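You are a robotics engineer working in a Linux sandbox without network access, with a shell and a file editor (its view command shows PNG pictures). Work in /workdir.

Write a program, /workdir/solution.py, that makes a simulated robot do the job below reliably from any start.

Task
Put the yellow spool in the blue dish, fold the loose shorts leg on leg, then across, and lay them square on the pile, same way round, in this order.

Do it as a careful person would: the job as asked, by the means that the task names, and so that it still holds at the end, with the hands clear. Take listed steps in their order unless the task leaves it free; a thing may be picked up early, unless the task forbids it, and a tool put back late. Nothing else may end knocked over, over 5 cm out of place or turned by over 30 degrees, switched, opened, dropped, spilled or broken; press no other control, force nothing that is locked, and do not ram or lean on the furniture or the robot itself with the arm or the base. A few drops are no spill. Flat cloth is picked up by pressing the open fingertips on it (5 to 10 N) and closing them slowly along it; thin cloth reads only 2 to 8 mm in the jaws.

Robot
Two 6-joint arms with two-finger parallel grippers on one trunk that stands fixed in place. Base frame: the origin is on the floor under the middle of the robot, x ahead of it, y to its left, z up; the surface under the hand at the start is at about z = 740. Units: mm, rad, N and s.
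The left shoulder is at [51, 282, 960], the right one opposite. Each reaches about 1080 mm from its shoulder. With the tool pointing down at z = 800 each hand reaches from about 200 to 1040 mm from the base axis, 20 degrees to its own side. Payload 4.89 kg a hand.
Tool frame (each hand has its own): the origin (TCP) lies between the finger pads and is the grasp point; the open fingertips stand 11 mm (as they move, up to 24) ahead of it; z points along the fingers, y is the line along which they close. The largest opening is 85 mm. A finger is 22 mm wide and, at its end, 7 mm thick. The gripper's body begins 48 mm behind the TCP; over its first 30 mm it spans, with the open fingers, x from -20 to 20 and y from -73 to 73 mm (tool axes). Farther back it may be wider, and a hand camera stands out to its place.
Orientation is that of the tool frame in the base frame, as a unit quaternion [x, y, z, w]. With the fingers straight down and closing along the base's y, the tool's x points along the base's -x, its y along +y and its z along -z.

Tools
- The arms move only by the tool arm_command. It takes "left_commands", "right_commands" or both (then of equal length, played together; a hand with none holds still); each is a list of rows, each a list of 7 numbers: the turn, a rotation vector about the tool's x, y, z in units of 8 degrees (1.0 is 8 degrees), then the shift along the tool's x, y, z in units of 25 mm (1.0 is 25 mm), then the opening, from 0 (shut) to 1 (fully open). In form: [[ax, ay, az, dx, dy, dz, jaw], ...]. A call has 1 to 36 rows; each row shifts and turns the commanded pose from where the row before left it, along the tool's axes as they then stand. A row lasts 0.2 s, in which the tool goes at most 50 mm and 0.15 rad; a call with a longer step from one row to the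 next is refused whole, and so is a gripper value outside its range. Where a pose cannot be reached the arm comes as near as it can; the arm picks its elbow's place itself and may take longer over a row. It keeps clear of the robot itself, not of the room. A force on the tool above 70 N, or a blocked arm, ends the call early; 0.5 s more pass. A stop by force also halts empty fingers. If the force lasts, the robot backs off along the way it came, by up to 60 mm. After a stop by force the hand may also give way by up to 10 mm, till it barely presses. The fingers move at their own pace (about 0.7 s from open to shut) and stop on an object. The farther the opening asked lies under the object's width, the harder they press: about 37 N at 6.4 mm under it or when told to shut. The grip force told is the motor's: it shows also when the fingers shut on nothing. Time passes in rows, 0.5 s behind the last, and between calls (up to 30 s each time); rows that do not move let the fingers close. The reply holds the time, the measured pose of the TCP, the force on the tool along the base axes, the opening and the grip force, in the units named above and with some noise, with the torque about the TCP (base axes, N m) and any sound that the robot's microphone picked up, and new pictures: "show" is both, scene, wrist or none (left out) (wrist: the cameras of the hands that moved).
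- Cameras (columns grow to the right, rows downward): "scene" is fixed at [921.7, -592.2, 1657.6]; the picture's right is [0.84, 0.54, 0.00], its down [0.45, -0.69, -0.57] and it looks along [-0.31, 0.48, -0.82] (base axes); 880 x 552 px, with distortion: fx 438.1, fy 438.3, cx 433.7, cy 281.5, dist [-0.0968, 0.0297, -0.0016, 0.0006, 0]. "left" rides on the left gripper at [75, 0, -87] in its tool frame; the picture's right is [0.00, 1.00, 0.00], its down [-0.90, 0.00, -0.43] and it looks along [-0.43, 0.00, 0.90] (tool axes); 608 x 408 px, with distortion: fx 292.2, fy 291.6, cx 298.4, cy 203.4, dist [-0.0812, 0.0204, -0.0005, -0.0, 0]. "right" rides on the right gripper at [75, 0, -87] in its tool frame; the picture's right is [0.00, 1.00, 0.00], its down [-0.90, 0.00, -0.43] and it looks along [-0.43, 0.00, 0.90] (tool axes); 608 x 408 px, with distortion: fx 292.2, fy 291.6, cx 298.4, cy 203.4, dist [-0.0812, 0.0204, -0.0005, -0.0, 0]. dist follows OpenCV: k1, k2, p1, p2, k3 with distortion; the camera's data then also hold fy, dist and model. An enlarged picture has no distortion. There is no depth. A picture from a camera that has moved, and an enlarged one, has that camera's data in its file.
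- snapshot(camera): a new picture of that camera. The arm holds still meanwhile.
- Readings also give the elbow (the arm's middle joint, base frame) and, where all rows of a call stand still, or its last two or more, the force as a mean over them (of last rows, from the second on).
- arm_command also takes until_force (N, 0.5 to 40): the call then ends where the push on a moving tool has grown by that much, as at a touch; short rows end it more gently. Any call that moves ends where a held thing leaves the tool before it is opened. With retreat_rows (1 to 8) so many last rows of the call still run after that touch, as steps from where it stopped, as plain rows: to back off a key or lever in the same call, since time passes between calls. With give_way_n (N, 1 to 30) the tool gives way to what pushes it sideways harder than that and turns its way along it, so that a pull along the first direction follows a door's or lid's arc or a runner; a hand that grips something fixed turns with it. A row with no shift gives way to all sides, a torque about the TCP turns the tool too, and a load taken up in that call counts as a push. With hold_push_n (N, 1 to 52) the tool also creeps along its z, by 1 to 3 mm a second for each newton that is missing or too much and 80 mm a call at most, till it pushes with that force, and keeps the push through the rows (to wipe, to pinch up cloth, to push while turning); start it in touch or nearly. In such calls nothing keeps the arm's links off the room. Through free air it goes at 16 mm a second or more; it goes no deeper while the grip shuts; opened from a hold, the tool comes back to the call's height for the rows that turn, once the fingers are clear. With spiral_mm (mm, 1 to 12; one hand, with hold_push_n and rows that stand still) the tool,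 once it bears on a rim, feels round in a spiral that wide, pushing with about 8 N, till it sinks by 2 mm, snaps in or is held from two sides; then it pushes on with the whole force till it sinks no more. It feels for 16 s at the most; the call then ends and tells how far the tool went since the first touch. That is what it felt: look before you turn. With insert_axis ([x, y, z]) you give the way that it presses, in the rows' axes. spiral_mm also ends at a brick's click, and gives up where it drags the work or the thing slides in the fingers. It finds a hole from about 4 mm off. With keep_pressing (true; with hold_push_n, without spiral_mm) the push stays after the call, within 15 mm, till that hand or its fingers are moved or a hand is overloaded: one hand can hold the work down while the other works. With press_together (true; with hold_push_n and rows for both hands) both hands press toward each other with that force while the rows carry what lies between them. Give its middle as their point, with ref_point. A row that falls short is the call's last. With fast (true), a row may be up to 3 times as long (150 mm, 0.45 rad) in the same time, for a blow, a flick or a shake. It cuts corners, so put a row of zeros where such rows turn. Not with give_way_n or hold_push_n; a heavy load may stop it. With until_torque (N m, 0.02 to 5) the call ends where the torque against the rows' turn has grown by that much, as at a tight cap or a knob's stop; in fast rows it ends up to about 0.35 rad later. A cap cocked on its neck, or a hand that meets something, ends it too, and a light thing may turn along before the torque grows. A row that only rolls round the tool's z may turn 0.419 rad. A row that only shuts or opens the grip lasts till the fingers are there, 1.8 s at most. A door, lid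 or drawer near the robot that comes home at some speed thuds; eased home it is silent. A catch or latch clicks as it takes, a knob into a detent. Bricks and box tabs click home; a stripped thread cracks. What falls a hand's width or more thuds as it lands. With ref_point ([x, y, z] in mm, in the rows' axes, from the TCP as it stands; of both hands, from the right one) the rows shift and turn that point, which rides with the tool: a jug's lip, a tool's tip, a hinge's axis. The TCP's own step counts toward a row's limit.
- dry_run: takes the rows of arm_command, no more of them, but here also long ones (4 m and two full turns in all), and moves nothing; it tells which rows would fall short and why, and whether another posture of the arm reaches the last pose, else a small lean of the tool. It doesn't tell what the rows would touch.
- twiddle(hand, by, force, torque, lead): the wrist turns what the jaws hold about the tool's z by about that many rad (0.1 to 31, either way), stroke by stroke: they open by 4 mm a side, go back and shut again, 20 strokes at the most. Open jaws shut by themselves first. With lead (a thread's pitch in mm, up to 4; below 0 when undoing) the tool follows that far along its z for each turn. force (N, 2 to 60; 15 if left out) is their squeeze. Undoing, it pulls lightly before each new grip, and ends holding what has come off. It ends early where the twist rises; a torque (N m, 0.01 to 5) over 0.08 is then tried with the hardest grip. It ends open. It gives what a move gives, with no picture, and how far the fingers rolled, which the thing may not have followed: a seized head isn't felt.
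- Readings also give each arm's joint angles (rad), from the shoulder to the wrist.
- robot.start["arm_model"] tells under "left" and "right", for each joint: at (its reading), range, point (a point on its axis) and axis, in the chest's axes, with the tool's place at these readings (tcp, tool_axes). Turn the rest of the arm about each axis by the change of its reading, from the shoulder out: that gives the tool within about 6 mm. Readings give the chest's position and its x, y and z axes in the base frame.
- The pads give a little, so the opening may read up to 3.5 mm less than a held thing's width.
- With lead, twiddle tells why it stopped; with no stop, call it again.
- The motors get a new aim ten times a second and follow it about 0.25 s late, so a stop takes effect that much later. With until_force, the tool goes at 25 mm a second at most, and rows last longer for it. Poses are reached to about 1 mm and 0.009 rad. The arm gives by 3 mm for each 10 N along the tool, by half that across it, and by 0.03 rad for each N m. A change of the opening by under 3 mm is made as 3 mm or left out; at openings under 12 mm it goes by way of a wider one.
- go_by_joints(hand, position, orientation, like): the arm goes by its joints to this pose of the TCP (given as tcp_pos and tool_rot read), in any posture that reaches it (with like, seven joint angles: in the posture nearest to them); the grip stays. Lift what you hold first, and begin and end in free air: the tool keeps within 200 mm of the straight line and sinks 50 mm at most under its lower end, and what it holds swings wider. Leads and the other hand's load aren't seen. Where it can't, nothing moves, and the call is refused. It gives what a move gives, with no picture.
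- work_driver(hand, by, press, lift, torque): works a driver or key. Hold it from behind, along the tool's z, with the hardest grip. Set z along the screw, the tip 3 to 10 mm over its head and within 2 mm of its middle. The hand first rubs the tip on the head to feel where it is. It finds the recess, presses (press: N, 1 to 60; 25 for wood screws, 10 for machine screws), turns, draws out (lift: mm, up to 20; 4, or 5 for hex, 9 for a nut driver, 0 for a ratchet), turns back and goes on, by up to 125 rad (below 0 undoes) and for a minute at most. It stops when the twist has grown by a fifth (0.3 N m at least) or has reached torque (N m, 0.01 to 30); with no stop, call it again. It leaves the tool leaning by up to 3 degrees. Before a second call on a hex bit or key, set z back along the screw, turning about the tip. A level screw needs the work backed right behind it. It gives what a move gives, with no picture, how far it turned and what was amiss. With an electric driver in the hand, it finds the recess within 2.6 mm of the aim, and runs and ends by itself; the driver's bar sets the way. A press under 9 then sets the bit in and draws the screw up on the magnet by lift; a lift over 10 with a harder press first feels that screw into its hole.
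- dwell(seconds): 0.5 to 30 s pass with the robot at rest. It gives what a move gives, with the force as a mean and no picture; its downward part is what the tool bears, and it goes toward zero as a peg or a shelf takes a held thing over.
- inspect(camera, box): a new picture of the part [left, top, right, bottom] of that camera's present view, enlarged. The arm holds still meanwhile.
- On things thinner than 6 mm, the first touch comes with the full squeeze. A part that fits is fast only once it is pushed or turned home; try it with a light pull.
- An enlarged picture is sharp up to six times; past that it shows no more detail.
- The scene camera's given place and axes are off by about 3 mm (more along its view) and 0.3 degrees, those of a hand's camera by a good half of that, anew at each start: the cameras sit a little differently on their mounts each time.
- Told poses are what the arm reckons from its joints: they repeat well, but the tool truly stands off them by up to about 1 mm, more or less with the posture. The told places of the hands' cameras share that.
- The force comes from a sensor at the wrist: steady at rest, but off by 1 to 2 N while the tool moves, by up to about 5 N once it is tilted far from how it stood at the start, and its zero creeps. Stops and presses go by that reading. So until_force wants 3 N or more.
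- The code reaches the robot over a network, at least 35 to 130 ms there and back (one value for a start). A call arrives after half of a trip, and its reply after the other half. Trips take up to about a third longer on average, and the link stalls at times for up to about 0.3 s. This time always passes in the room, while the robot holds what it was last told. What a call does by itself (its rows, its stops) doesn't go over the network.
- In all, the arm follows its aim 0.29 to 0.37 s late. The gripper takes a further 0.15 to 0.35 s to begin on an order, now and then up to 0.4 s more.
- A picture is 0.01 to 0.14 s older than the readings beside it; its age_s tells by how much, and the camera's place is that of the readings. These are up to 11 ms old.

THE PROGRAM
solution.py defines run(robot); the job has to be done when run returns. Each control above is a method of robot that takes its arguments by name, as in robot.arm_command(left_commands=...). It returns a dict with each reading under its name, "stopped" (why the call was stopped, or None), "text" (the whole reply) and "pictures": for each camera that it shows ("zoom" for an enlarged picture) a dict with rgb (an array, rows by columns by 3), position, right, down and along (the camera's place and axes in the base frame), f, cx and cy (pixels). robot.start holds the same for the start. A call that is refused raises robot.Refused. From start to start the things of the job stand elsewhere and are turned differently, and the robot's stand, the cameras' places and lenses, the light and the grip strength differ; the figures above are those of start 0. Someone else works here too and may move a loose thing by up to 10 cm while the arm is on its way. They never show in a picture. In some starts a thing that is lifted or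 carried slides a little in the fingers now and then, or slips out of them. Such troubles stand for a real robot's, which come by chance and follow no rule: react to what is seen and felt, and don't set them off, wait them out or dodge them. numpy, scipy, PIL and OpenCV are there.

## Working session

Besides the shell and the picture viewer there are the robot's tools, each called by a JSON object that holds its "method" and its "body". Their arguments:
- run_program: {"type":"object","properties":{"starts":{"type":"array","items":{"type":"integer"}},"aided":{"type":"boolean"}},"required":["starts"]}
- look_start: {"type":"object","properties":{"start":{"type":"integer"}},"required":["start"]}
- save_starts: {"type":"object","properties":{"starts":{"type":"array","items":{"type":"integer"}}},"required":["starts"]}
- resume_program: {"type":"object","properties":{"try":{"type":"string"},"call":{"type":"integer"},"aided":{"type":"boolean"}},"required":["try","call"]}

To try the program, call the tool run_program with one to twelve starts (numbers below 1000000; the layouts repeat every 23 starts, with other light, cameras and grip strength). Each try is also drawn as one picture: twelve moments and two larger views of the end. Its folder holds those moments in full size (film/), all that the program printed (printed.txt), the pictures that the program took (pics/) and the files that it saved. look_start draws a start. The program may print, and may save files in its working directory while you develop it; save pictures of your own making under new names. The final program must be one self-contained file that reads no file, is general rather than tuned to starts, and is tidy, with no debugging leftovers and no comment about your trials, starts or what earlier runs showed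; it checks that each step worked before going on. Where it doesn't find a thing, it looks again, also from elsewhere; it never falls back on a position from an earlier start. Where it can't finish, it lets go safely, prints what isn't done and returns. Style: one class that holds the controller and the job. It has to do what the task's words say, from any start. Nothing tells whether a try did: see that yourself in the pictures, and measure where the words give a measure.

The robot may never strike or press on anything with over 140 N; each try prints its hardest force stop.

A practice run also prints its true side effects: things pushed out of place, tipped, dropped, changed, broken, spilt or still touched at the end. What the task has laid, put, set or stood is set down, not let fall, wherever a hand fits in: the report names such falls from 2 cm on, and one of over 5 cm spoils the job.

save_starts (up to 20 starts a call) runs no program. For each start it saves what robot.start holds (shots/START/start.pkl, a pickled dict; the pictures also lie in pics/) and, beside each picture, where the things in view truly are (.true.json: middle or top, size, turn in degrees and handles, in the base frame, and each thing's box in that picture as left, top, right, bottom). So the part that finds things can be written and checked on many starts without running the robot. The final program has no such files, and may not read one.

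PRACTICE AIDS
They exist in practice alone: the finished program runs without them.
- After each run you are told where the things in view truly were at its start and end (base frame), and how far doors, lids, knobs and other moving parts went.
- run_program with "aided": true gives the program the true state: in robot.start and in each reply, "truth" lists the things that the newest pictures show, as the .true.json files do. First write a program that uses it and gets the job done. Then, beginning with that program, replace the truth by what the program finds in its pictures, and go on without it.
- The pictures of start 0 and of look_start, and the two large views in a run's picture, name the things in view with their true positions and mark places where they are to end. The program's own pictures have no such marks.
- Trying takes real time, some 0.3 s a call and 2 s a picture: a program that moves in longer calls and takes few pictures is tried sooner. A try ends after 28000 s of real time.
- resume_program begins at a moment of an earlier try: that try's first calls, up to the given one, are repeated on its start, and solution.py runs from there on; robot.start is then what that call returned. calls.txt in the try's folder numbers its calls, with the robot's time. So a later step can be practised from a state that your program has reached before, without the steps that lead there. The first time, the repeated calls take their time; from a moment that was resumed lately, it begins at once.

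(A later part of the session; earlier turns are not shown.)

View /workdir/v/s.jpg

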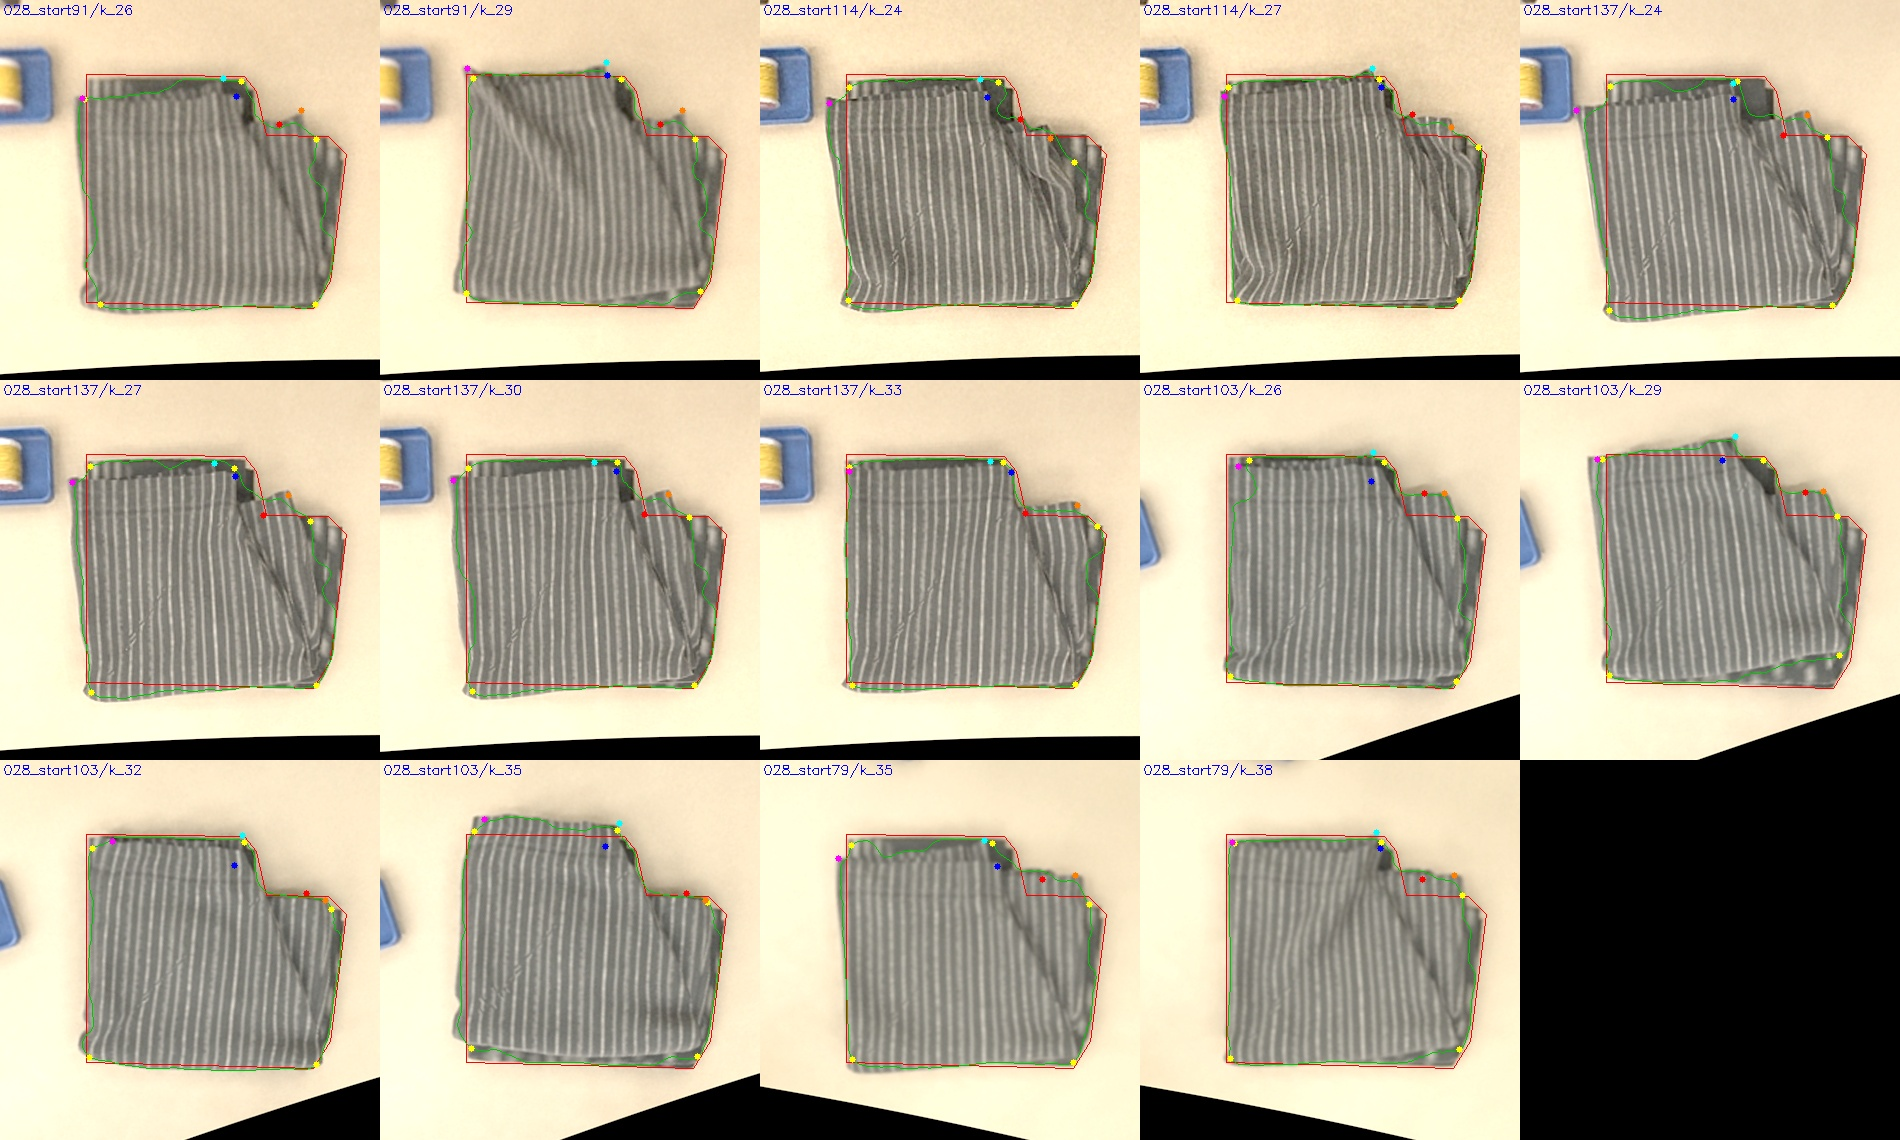

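View /workdir/v/a.jpg

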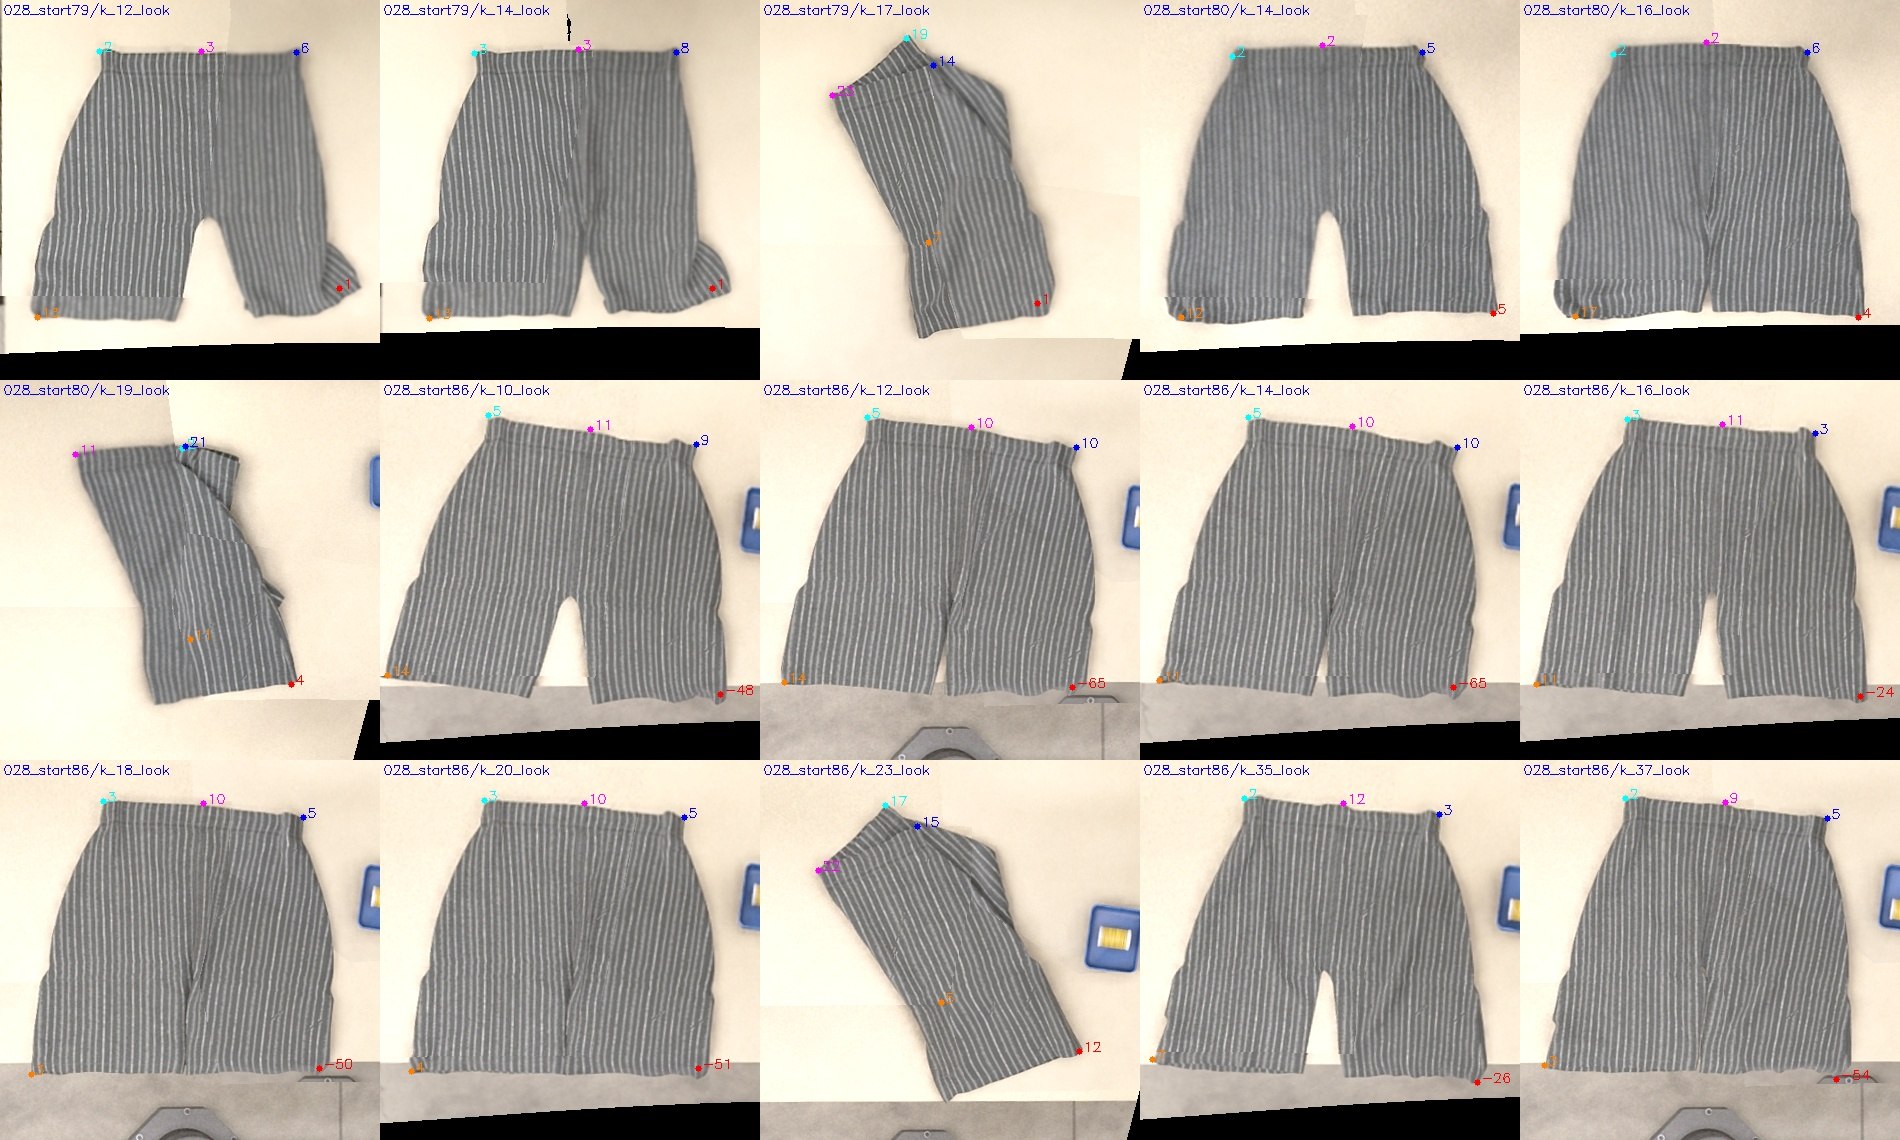

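```bash
cd /workdir && wc -l job.py dev.py && sed -n 1,420p job.py
```

```text
 1308 job.py
   88 dev.py
 1396 total
"""Puts the spool in the dish, spreads the loose shorts, folds them twice and lays them on the pile."""
import contextlib
import itertools
import math

import cv2
import numpy as np
from scipy import ndimage
from scipy.spatial import cKDTree
from scipy.spatial.transform import Rotation

HANDS = ("left", "right")
OTHER = {"left": "right", "right": "left"}
SIDE = {"left": 1.0, "right": -1.0}
UP = np.array([0.0, 0.0, 1.0])

# The robot, in mm.
TOOL_DOWN = np.diag([-1.0, 1.0, -1.0])
FULL_GAP = 85.0
TIP_OPEN, TIP_SHUT = 11.0, 24.0
CAMERA_AT = np.array([75.0, 0.0, -87.0])
LINK_RADII = np.repeat([62.0, 62, 48, 46, 46, 44, 28, 25, 26], 7)
FINGER_LINK = np.repeat(np.arange(9), 7) == 7
ARM_ROOM = 32.0
STEP, BRISK = 48.0, 80.0

# The things, in mm.
TABLE_TOP = 740.0
SPOOL_WIDTH = 35.0
PILE_HEIGHT = 32.0
# Outlines of the shorts with the waist's middle at the origin and the legs along x: one outer seam,
# the spread pair, the pair folded leg on leg. Last the folded pair, from the corner where both folds meet.
OUTER_SEAM = np.array([(0, 178), (48, 182), (100, 205), (160, 232), (220, 248), (280, 256), (295, 268), (380, 274), (462, 276)], float)
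SPREAD = np.vstack([OUTER_SEAM[::-1], OUTER_SEAM * (1, -1)])
HALVED = np.vstack([(0, -2), (278, 0), (300, 10), (458, 13), (478, 275), OUTER_SEAM[-2::-1]])
FOLDED = np.array([(0, 0), (-7, -262), (25, -282), (172, -301), (192, -280), (194, -208), (245, -196), (262, -182), (264, 0)], float)
# The folded pair's corners and the headings in which they point.
CORNERS = np.array([(0, -4), (0, -268), (182, -288), (264, -182), (266, -4)], float)
CORNER_HEADINGS = (135, -135, -50, -40, 45)
WAIST, CROSS_FOLD, FOLDED_LENGTH = 356.0, 266.0, 264.0
SEAM = float(np.linalg.norm(OUTER_SEAM[-1] - OUTER_SEAM[0]))
LOOSE, LAID_BY_WAIST, FOLDED_ONCE, FOLDED_TWICE, ON_PILE = range(5)

# The top view in which the table is charted.
CELL = 2.0
MAP_X, MAP_Y = (100.0, 1260.0), (-1360.0, 900.0)
GRID = np.dstack(np.meshgrid(np.arange(*MAP_X, CELL), np.arange(*MAP_Y, CELL), indexing="ij"))


def unit(v):
    v = np.asarray(v, float)
    return v / max(np.linalg.norm(v), 1e-9)


def dist(a, b):
    return float(np.linalg.norm(np.asarray(a, float) - np.asarray(b, float)))


def heading(v):
    return math.degrees(math.atan2(v[1], v[0]))


def direction(angle):
    return np.array([math.cos(math.radians(angle)), math.sin(math.radians(angle))])


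def left_of(v):
    return np.array([-v[1], v[0]])


def wrap(angle, period=360.0):
    return (angle + period / 2) % period - period / 2


def turn(axis, angle):
    return Rotation.from_rotvec(unit(axis) * math.radians(angle)).as_matrix()


def at(xy, z):
    return np.array([xy[0], xy[1], z], float)


def placed(points, origin, angle):
    """Points of a flat shape, turned by the angle and moved to the origin."""
    along = direction(angle)
    return np.asarray(origin) + np.asarray(points, float) @ np.array([along, left_of(along)])


def local(points, origin, angle):
    """The inverse of placed."""
    return placed(np.asarray(points) - origin, (0, 0), -angle)


def tool(yaw, lean=0.0, toward=0.0):
    """Fingers down and camera looking along yaw, with the fingertips leaning toward a heading."""
    return turn(at(direction(toward - 90), 0), lean) @ turn(UP, yaw) @ TOOL_DOWN


def yaw_of(rot):
    return heading(rot[:, 1]) - 90


def cell(p):
    return (np.asarray(p, float)[..., :2] - (MAP_X[0], MAP_Y[0])) / CELL


def world(c):
    return np.asarray(c, float) * CELL + (MAP_X[0], MAP_Y[0])


def sample(layer, points):
    """The values of a top view layer at these places."""
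    index = np.clip(np.round(cell(points)).astype(int), 0, np.array(layer.shape[:2]) - 1)
    return layer[index[..., 0], index[..., 1]]


def morph(mask, operation, radius):
    size = 2 * int(round(radius / CELL)) + 1
    return cv2.morphologyEx(mask.astype(np.uint8), operation, cv2.getStructuringElement(cv2.MORPH_ELLIPSE, (size, size))) > 0


def blur(layer, mm):
    return cv2.GaussianBlur(layer.astype(np.float32), (0, 0), mm / CELL)


def lightness(view):
    return np.log(view["tint"].mean(2) + 0.02)


def filled(polygon):
    mask = np.zeros(GRID.shape[:2], np.uint8)
    cv2.fillPoly(mask, [np.int32(np.round(cell(polygon)[:, ::-1] * 16))], 1, shift=4)
    return mask > 0


def area_of(mask):
    return mask.sum() * CELL ** 2


def distance_to(mask):
    return cv2.distanceTransform((~mask).astype(np.uint8), cv2.DIST_L2, 5) * CELL


def blobs(mask, least):
    """The connected parts of at least this area, largest first."""
    labels, _ = ndimage.label(mask)
    areas = np.bincount(labels.ravel())[1:] * CELL ** 2
    return [labels == i + 1 for i in np.argsort(-areas) if areas[i] >= least]


def without_slit(mask):
    """The silhouette with the gap between the legs filled."""
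    return distance_to(distance_to(mask) > 90) > 90


def resampled(polygon, step):
    """Evenly spaced points round a closed polygon."""
    closed = np.vstack([polygon, polygon[:1]])
    run = np.r_[0, np.cumsum(np.linalg.norm(np.diff(closed, axis=0), axis=1))]
    marks = np.arange(0, run[-1], step)
    return np.c_[np.interp(marks, run, closed[:, 0]), np.interp(marks, run, closed[:, 1])]


def covering(shape):
    """Points on a shape's rim and within it."""
    rim = resampled(shape, 50)
    return np.vstack([rim, (rim[::2] + rim.mean(0)) / 2, (3 * rim + rim.mean(0)) / 4])


def outline(mask):
    """The rim of a blob, anticlockwise, a point every 4 mm."""
    contour = max(cv2.findContours(mask.astype(np.uint8), cv2.RETR_EXTERNAL, cv2.CHAIN_APPROX_NONE)[0], key=len)
    rim = ndimage.gaussian_filter1d(world(contour[:, 0, ::-1]), 1.5, axis=0, mode="wrap")
    ahead = np.roll(rim, -1, axis=0)
    return resampled(rim if np.sum(rim[:, 0] * ahead[:, 1] - rim[:, 1] * ahead[:, 0]) > 0 else rim[::-1], 4.0)


def tangents(rim, reach=3):
    step = np.roll(rim, -reach, axis=0) - np.roll(rim, reach, axis=0)
    return step / np.maximum(np.linalg.norm(step, axis=1, keepdims=True), 1e-9)


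def corners_of(rim, least=38.0):
    """The rim's outward corners, as (index, degrees of turn, direction into the blob)."""
    before, after = rim - np.roll(rim, 8, axis=0), np.roll(rim, -8, axis=0) - rim
    bend = wrap(np.degrees(np.arctan2(after[:, 1], after[:, 0]) - np.arctan2(before[:, 1], before[:, 0])))
    peaks = np.where((bend == ndimage.maximum_filter1d(bend, 13, mode="wrap")) & (bend > least))[0]
    return [(i, bend[i], unit(unit(after[i]) - unit(before[i]))) for i in peaks]


def project(pic, points):
    offset = np.asarray(points, np.float32) - np.float32(pic["position"])
    depth = offset @ np.float32(pic["along"])
    x, y = (np.clip(offset @ np.float32(pic[axis]) / np.maximum(depth, 1.0), -2.2, 2.2) for axis in ("right", "down"))
    k1, k2, p1, p2, k3 = (float(k) for k in pic.get("dist", np.zeros(5)))
    r2 = x * x + y * y
    radial = 1 + r2 * (k1 + r2 * (k2 + r2 * k3))
    u = pic["f"] * (x * radial + 2 * p1 * x * y + p2 * (r2 + 2 * x * x)) + pic["cx"]
    v = pic.get("fy", pic["f"]) * (y * radial + p1 * (r2 + 2 * y * y) + 2 * p2 * x * y) + pic["cy"]
    return u, v, depth


def back_project(pic, pixels, z):
    """Where the rays through these pixels meet the height z."""
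    lens = np.array([[pic["f"], 0, pic["cx"]], [0, pic.get("fy", pic["f"]), pic["cy"]], [0, 0, 1]])
    flat = cv2.undistortPoints(np.asarray(pixels, float).reshape(-1, 1, 2), lens, np.asarray(pic.get("dist", np.zeros(5)), float))[:, 0]
    rays = flat[:, :1] * pic["right"] + flat[:, 1:] * pic["down"] + pic["along"]
    return pic["position"] + rays * ((z - pic["position"][2]) / rays[:, 2:])


class Job:
    """The controller and the job. A step that goes wrong raises RuntimeError, and the job looks again."""

    def __init__(self, robot):
        self.robot = robot
        self.state = dict(robot.start)
        self.arms = {h: self.measure_arm(self.model()[h]) for h in HANDS}
        self.aim = {h: self.measured(h) for h in HANDS}
        self.jaw = {h: 0.0 if self.state[h + "_gripper_force"] > 10 else min(1.0, self.gap(h) / FULL_GAP) for h in HANDS}
        self.table = None
        self.wall = math.inf
        self.target = None
        self.dish = None
        self.pile = None
        self.pile_view = None
        self.bare_pile = None
        self.room = None
        self.shorts_at = None
        self.shakes = 0
        self.lays = 0
        self.stage = LOOSE

    def model(self):  #DEV
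        return self.robot.start["arm_model"]  #DEV

    # ---------------------------------------------------------------- the arms' geometry

    def measure_arm(self, model):
        arm = {name: np.array(value, float) for name, value in model.items()}
        point, axis = arm["point"], arm["axis"]
        arm["chest"] = np.array(self.state["chest position"], float)
        arm["base"] = point[0] + arm["chest"]
        arm["offset"] = float((point[5] - point[0]) @ axis[1])
        arm["upper"] = np.linalg.norm(np.cross(point[3] - point[1], axis[1]))
        arm["fore"] = np.linalg.norm(np.cross(point[4] - point[3], axis[1]))
        arm["wrist"] = np.linalg.norm(np.cross(point[6] - point[5], axis[6]))
        arm["hand"] = abs(float((arm["tcp"] - point[5]) @ axis[6]))
        return arm

    def joints(self, h):
        """The places of an arm's joints at its present angles."""
        arm = self.arms[h]
        rot, shift, places = np.eye(3), arm["chest"], []
        for point, axis, angle in zip(arm["point"], arm["axis"], np.array(self.state[h + "_joint angles"]) - arm["at"]):
            places.append(rot @ point + shift)
            step = Rotation.from_rotvec(axis * angle).as_matrix()
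            rot, shift = rot @ step, shift + rot @ (point - step @ point)
        return places

    def posture(self, h, pos, rot, limit=0.985):
        """Balls that fill the arm's links at this pose, or None where it is out of reach or meets the table or the wall."""
        arm, z = self.arms[h], rot[:, 2]
        wrist = pos - arm["hand"] * z - arm["base"]
        radius = math.hypot(wrist[0], wrist[1])
        if radius < abs(arm["offset"]) + 45:
            return None
        out = at(direction(heading(wrist) - math.degrees(math.asin(arm["offset"] / radius))), 0)
        link = unit((z @ out) * UP - z[2] * out)
        cuff = wrist - arm["wrist"] * link
        span = math.hypot(cuff @ out, cuff[2])
        if not 0.16 < span / (arm["upper"] + arm["fore"]) < limit or rot[:, 0] @ link > 0.95:
            return None
        rise = math.atan2(cuff[2], cuff @ out) + math.acos((span ** 2 + arm["upper"] ** 2 - arm["fore"] ** 2) / (2 * span * arm["upper"]))
        elbow = arm["upper"] * (math.cos(rise) * out + math.sin(rise) * UP)
        inward, tip, across = at(left_of(out), 0) * arm["offset"], pos - arm["base"], 40 * rot[:, 1]
        ends = np.array([(inward, elbow + inward), (elbow + inward, elbow), (elbow, cuff - inward), (cuff - 1.4 * inward, cuff),
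                         (cuff - 55 * link, wrist), (wrist - 55 * z, tip - 90 * z), (tip - 50 * z - across, tip - 50 * z + across),
                         (tip - 50 * z, tip), (tip - 90 * z, tip + rot @ CAMERA_AT)])
        balls = arm["base"] + (ends[:, :1] + (ends[:, 1:] - ends[:, :1]) * np.linspace(0, 1, 7)[:, None]).reshape(-1, 3)
        free = ((balls[:, 2] - LINK_RADII > TABLE_TOP - 3) | FINGER_LINK) & (balls[:, 0] + LINK_RADII < self.wall)
        return balls if free.all() else None

    @staticmethod
    def apart(balls, others, room=ARM_ROOM):
        return (np.linalg.norm(balls[:, None] - others, axis=2) - LINK_RADII[:, None] - LINK_RADII).min() > room

    def outward(self, h, p):
        return heading(np.asarray(p)[:2] - self.arms[h]["base"][:2])

    def reach_for(self, h, p, yaw=None, jaw=None):
        """The most upright pose at p with about this yaw, or None."""
        out = self.outward(h, p)
        yaw = out if yaw is None else out + np.clip(wrap(yaw - out), -110, 110)
        for lean in range(0, 85, 4):
            rot = tool(yaw, lean, out)
            if self.posture(h, p, rot, 0.972) is not None:
                return p, rot, jaw
        return None

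    # ---------------------------------------------------------------- moving

    def measured(self, h):
        return np.array(self.state[h + "_tcp_pos"], float), Rotation.from_quat(self.state[h + "_tool_rot"]).as_matrix()

    def pos(self, h):
        return self.aim[h][0].copy()

    def gap(self, h):
        return self.state[h + "_finger_gap"]

    def tracks(self, legs, start=None):
        """Rows of (position, rotation, jaw) for both hands. A leg maps hands to such a triple, in which None keeps
        a part as it is; its "step" is the most mm in a row, and its "rows" the least number of rows."""
        now = {h: (*(start or self.aim)[h][:2], self.jaw[h]) for h in HANDS}
        tracks = {h: [] for h in HANDS}
        for leg in legs:
            goal = {h: tuple(old if new is None else new for old, new in zip(now[h], (*leg.get(h, ()), None, None, None))) for h in HANDS}
            spin = {h: Rotation.from_matrix(now[h][1].T @ goal[h][1]).as_rotvec() for h in HANDS}
            step = leg.get("step", STEP)
            needs = [(dist(goal[h][0], now[h][0]) / step, np.linalg.norm(spin[h]) / (0.145 * max(1, step / STEP))) for h in HANDS]
            count = max(leg.get("rows", 1), math.ceil(np.max(needs)))
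            shares = np.arange(1, count + 1) / count
            for h in HANDS:
                (p, rot, jaw), (q, _, new_jaw) = now[h], goal[h]
                turns = Rotation.from_rotvec(np.outer(shares, spin[h])).as_matrix()
                tracks[h] += [(p + t * (q - p), rot @ step, jaw + t * (new_jaw - jaw)) for t, step in zip(shares, turns)]
            now = goal
        return tracks

    def feasible(self, legs, start=None):
        """Whether the arms reach all along these legs and keep apart."""
        if any(pose is None for leg in legs for pose in leg.values()):
            return False
        tracks = self.tracks(legs, start)
        for row in list(zip(*tracks.values()))[::-1]:
            balls = [self.posture(h, p, rot, 0.994) for h, (p, rot, _) in zip(HANDS, row)]
            if balls[0] is None or balls[1] is None or not self.apart(*balls):
                return False
        return True

    def move(self, *legs, **options):
        """Plays the legs. Returns whether a touch that was asked for ended them."""
        if any(pose is None for leg in legs for pose in leg.values()):
            raise RuntimeError("a place is out of reach")
        tracks = {h: track for h, track in self.tracks(legs).items() if any(h in leg for leg in legs)}
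        if any(leg.get("step", STEP) > STEP for leg in legs):
            options["fast"] = True
        for first in range(0, max(map(len, tracks.values())), 36):
            commands = {}
            for h, track in tracks.items():
                (p, rot), rows = self.aim[h], []
                for q, new_rot, jaw in track[first:first + 36]:
                    spin = np.degrees(Rotation.from_matrix(rot.T @ new_rot).as_rotvec()) / 8
                    rows.append([float(v) for v in (*spin, *rot.T @ (q - p) / 25, np.clip(jaw, 0, 1))])
                    p, rot, self.jaw[h] = q, new_rot, jaw
                commands[h + "_commands"], self.aim[h] = rows, (p, rot)
            try:
                self.state.update(self.robot.arm_command(**commands, **options))
            except self.robot.Refused as refusal:
                raise RuntimeError(f"a move was refused: {refusal}") from refusal
            stopped = self.state["stopped"]
            miss = max(dist(self.measured(h)[0], self.pos(h)) for h in tracks)
            self.log_move(commands, options, miss)  #DEV
            if stopped or miss > 12 or "hold_push_n" in options or "out of reach" in self.state["text"]:
                self.aim.update({h: self.measured(h) for h in tracks})
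            if stopped and "until_force" in options:
                return True
            if stopped or (miss > 30 and "hold_push_n" not in options):
                raise RuntimeError(stopped or "a hand fell short")
        return False

    def rest_pose(self, h):
        return np.array([430.0, SIDE[h] * 520, TABLE_TOP + 400]), tool(0)

    def travel(self, goals):
        """Takes empty hands through free air to these poses, one by way of its rest pose where the arms would meet."""
        rests = {h: self.rest_pose(h) for h in goals}
        ways = [[goals]]
        for h in goals:
            others = {o: pose for o, pose in goals.items() if o != h}
            ways += [[{h: goals[h]}, goals], [{h: rests[h], **others}, goals], [{h: rests[h]}, {h: rests[h], **others}, goals]]
        ways += [[rests, goals]] + [[rests, {h: goals[h]}, goals] for h in goals]
        self.move(*next((legs for legs in ways if self.feasible(legs)), [rests, goals]))

    def raised(self, hands, by):
        return {h: (self.pos(h) + by * UP,) for h in hands}

    # ---------------------------------------------------------------- seeing

    def picture(self, h):
        reply = self.robot.snapshot(camera=h)
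        self.truth = reply.get("truth")  #DEV
        pic = dict(reply["pictures"][h])
        pic["clear"] = self.clear_pixels(h, pic)
        rgb = cv2.GaussianBlur(pic["rgb"].astype(np.float32), (0, 0), 0.7)
        some = rgb[::3, ::3][pic["clear"][::3, ::3]]
        warmth = some[:, 0] - some[:, 2]
        wood = np.median(some[warmth > 0.75 * np.percentile(warmth, 90)], axis=0)
        pic["tint"], pic["warmth"] = rgb / wood, (rgb[..., 0] - rgb[..., 2]) / (wood[0] - wood[2])
        return pic

    def clear_pixels(self, camera, pic):
        """The pixels that the robot itself does not fill."""
        hidden = np.zeros(pic["rgb"].shape[:2], np.uint8)
        for h in HANDS:
            joints, (tcp, rot) = self.joints(h), self.measured(h)
            y, z, half = rot[:, 1], rot[:, 2], self.gap(h) / 2
            links = [(joints[0], joints[3], 85), (joints[3], joints[4], 70)]
            if h == camera:
                tip = TIP_SHUT + 3 if half < 38 else TIP_OPEN + 4
                finger = list(itertools.product((-14, 14), (half - 3, half + 13), (tip, -25)))
                knuckle = [(x, *yz) for x in (-18, 18) for yz in ((half + 4, -15), (half + 28, -15), (80, -48), (half / 2 + 8, -60), (80, -60))]
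                for part, side in itertools.product((finger, knuckle), (-1, 1)):
                    u, v, _ = project(pic, tcp + np.array(part) * (1, side, 1) @ rot.T)
                    cv2.fillConvexPoly(hidden, cv2.convexHull(np.int32(np.c_[u, v])), 1)
            else:
                links += [(joints[4], joints[5], 70), (joints[5], joints[6] - 100 * z, 70), (joints[6] - 110 * z, tcp - 80 * z, 60),
                          (tcp - 70 * z - 45 * y, tcp - 70 * z + 45 * y, 35), (tcp - 90 * z, tcp + rot @ CAMERA_AT, 35)]
                links += [(tcp - 60 * z + side * 45 * y, tcp + 10 * z + side * (half + 6) * y, 20) for side in (-1, 1)]
            for start, end, radius in links:
```

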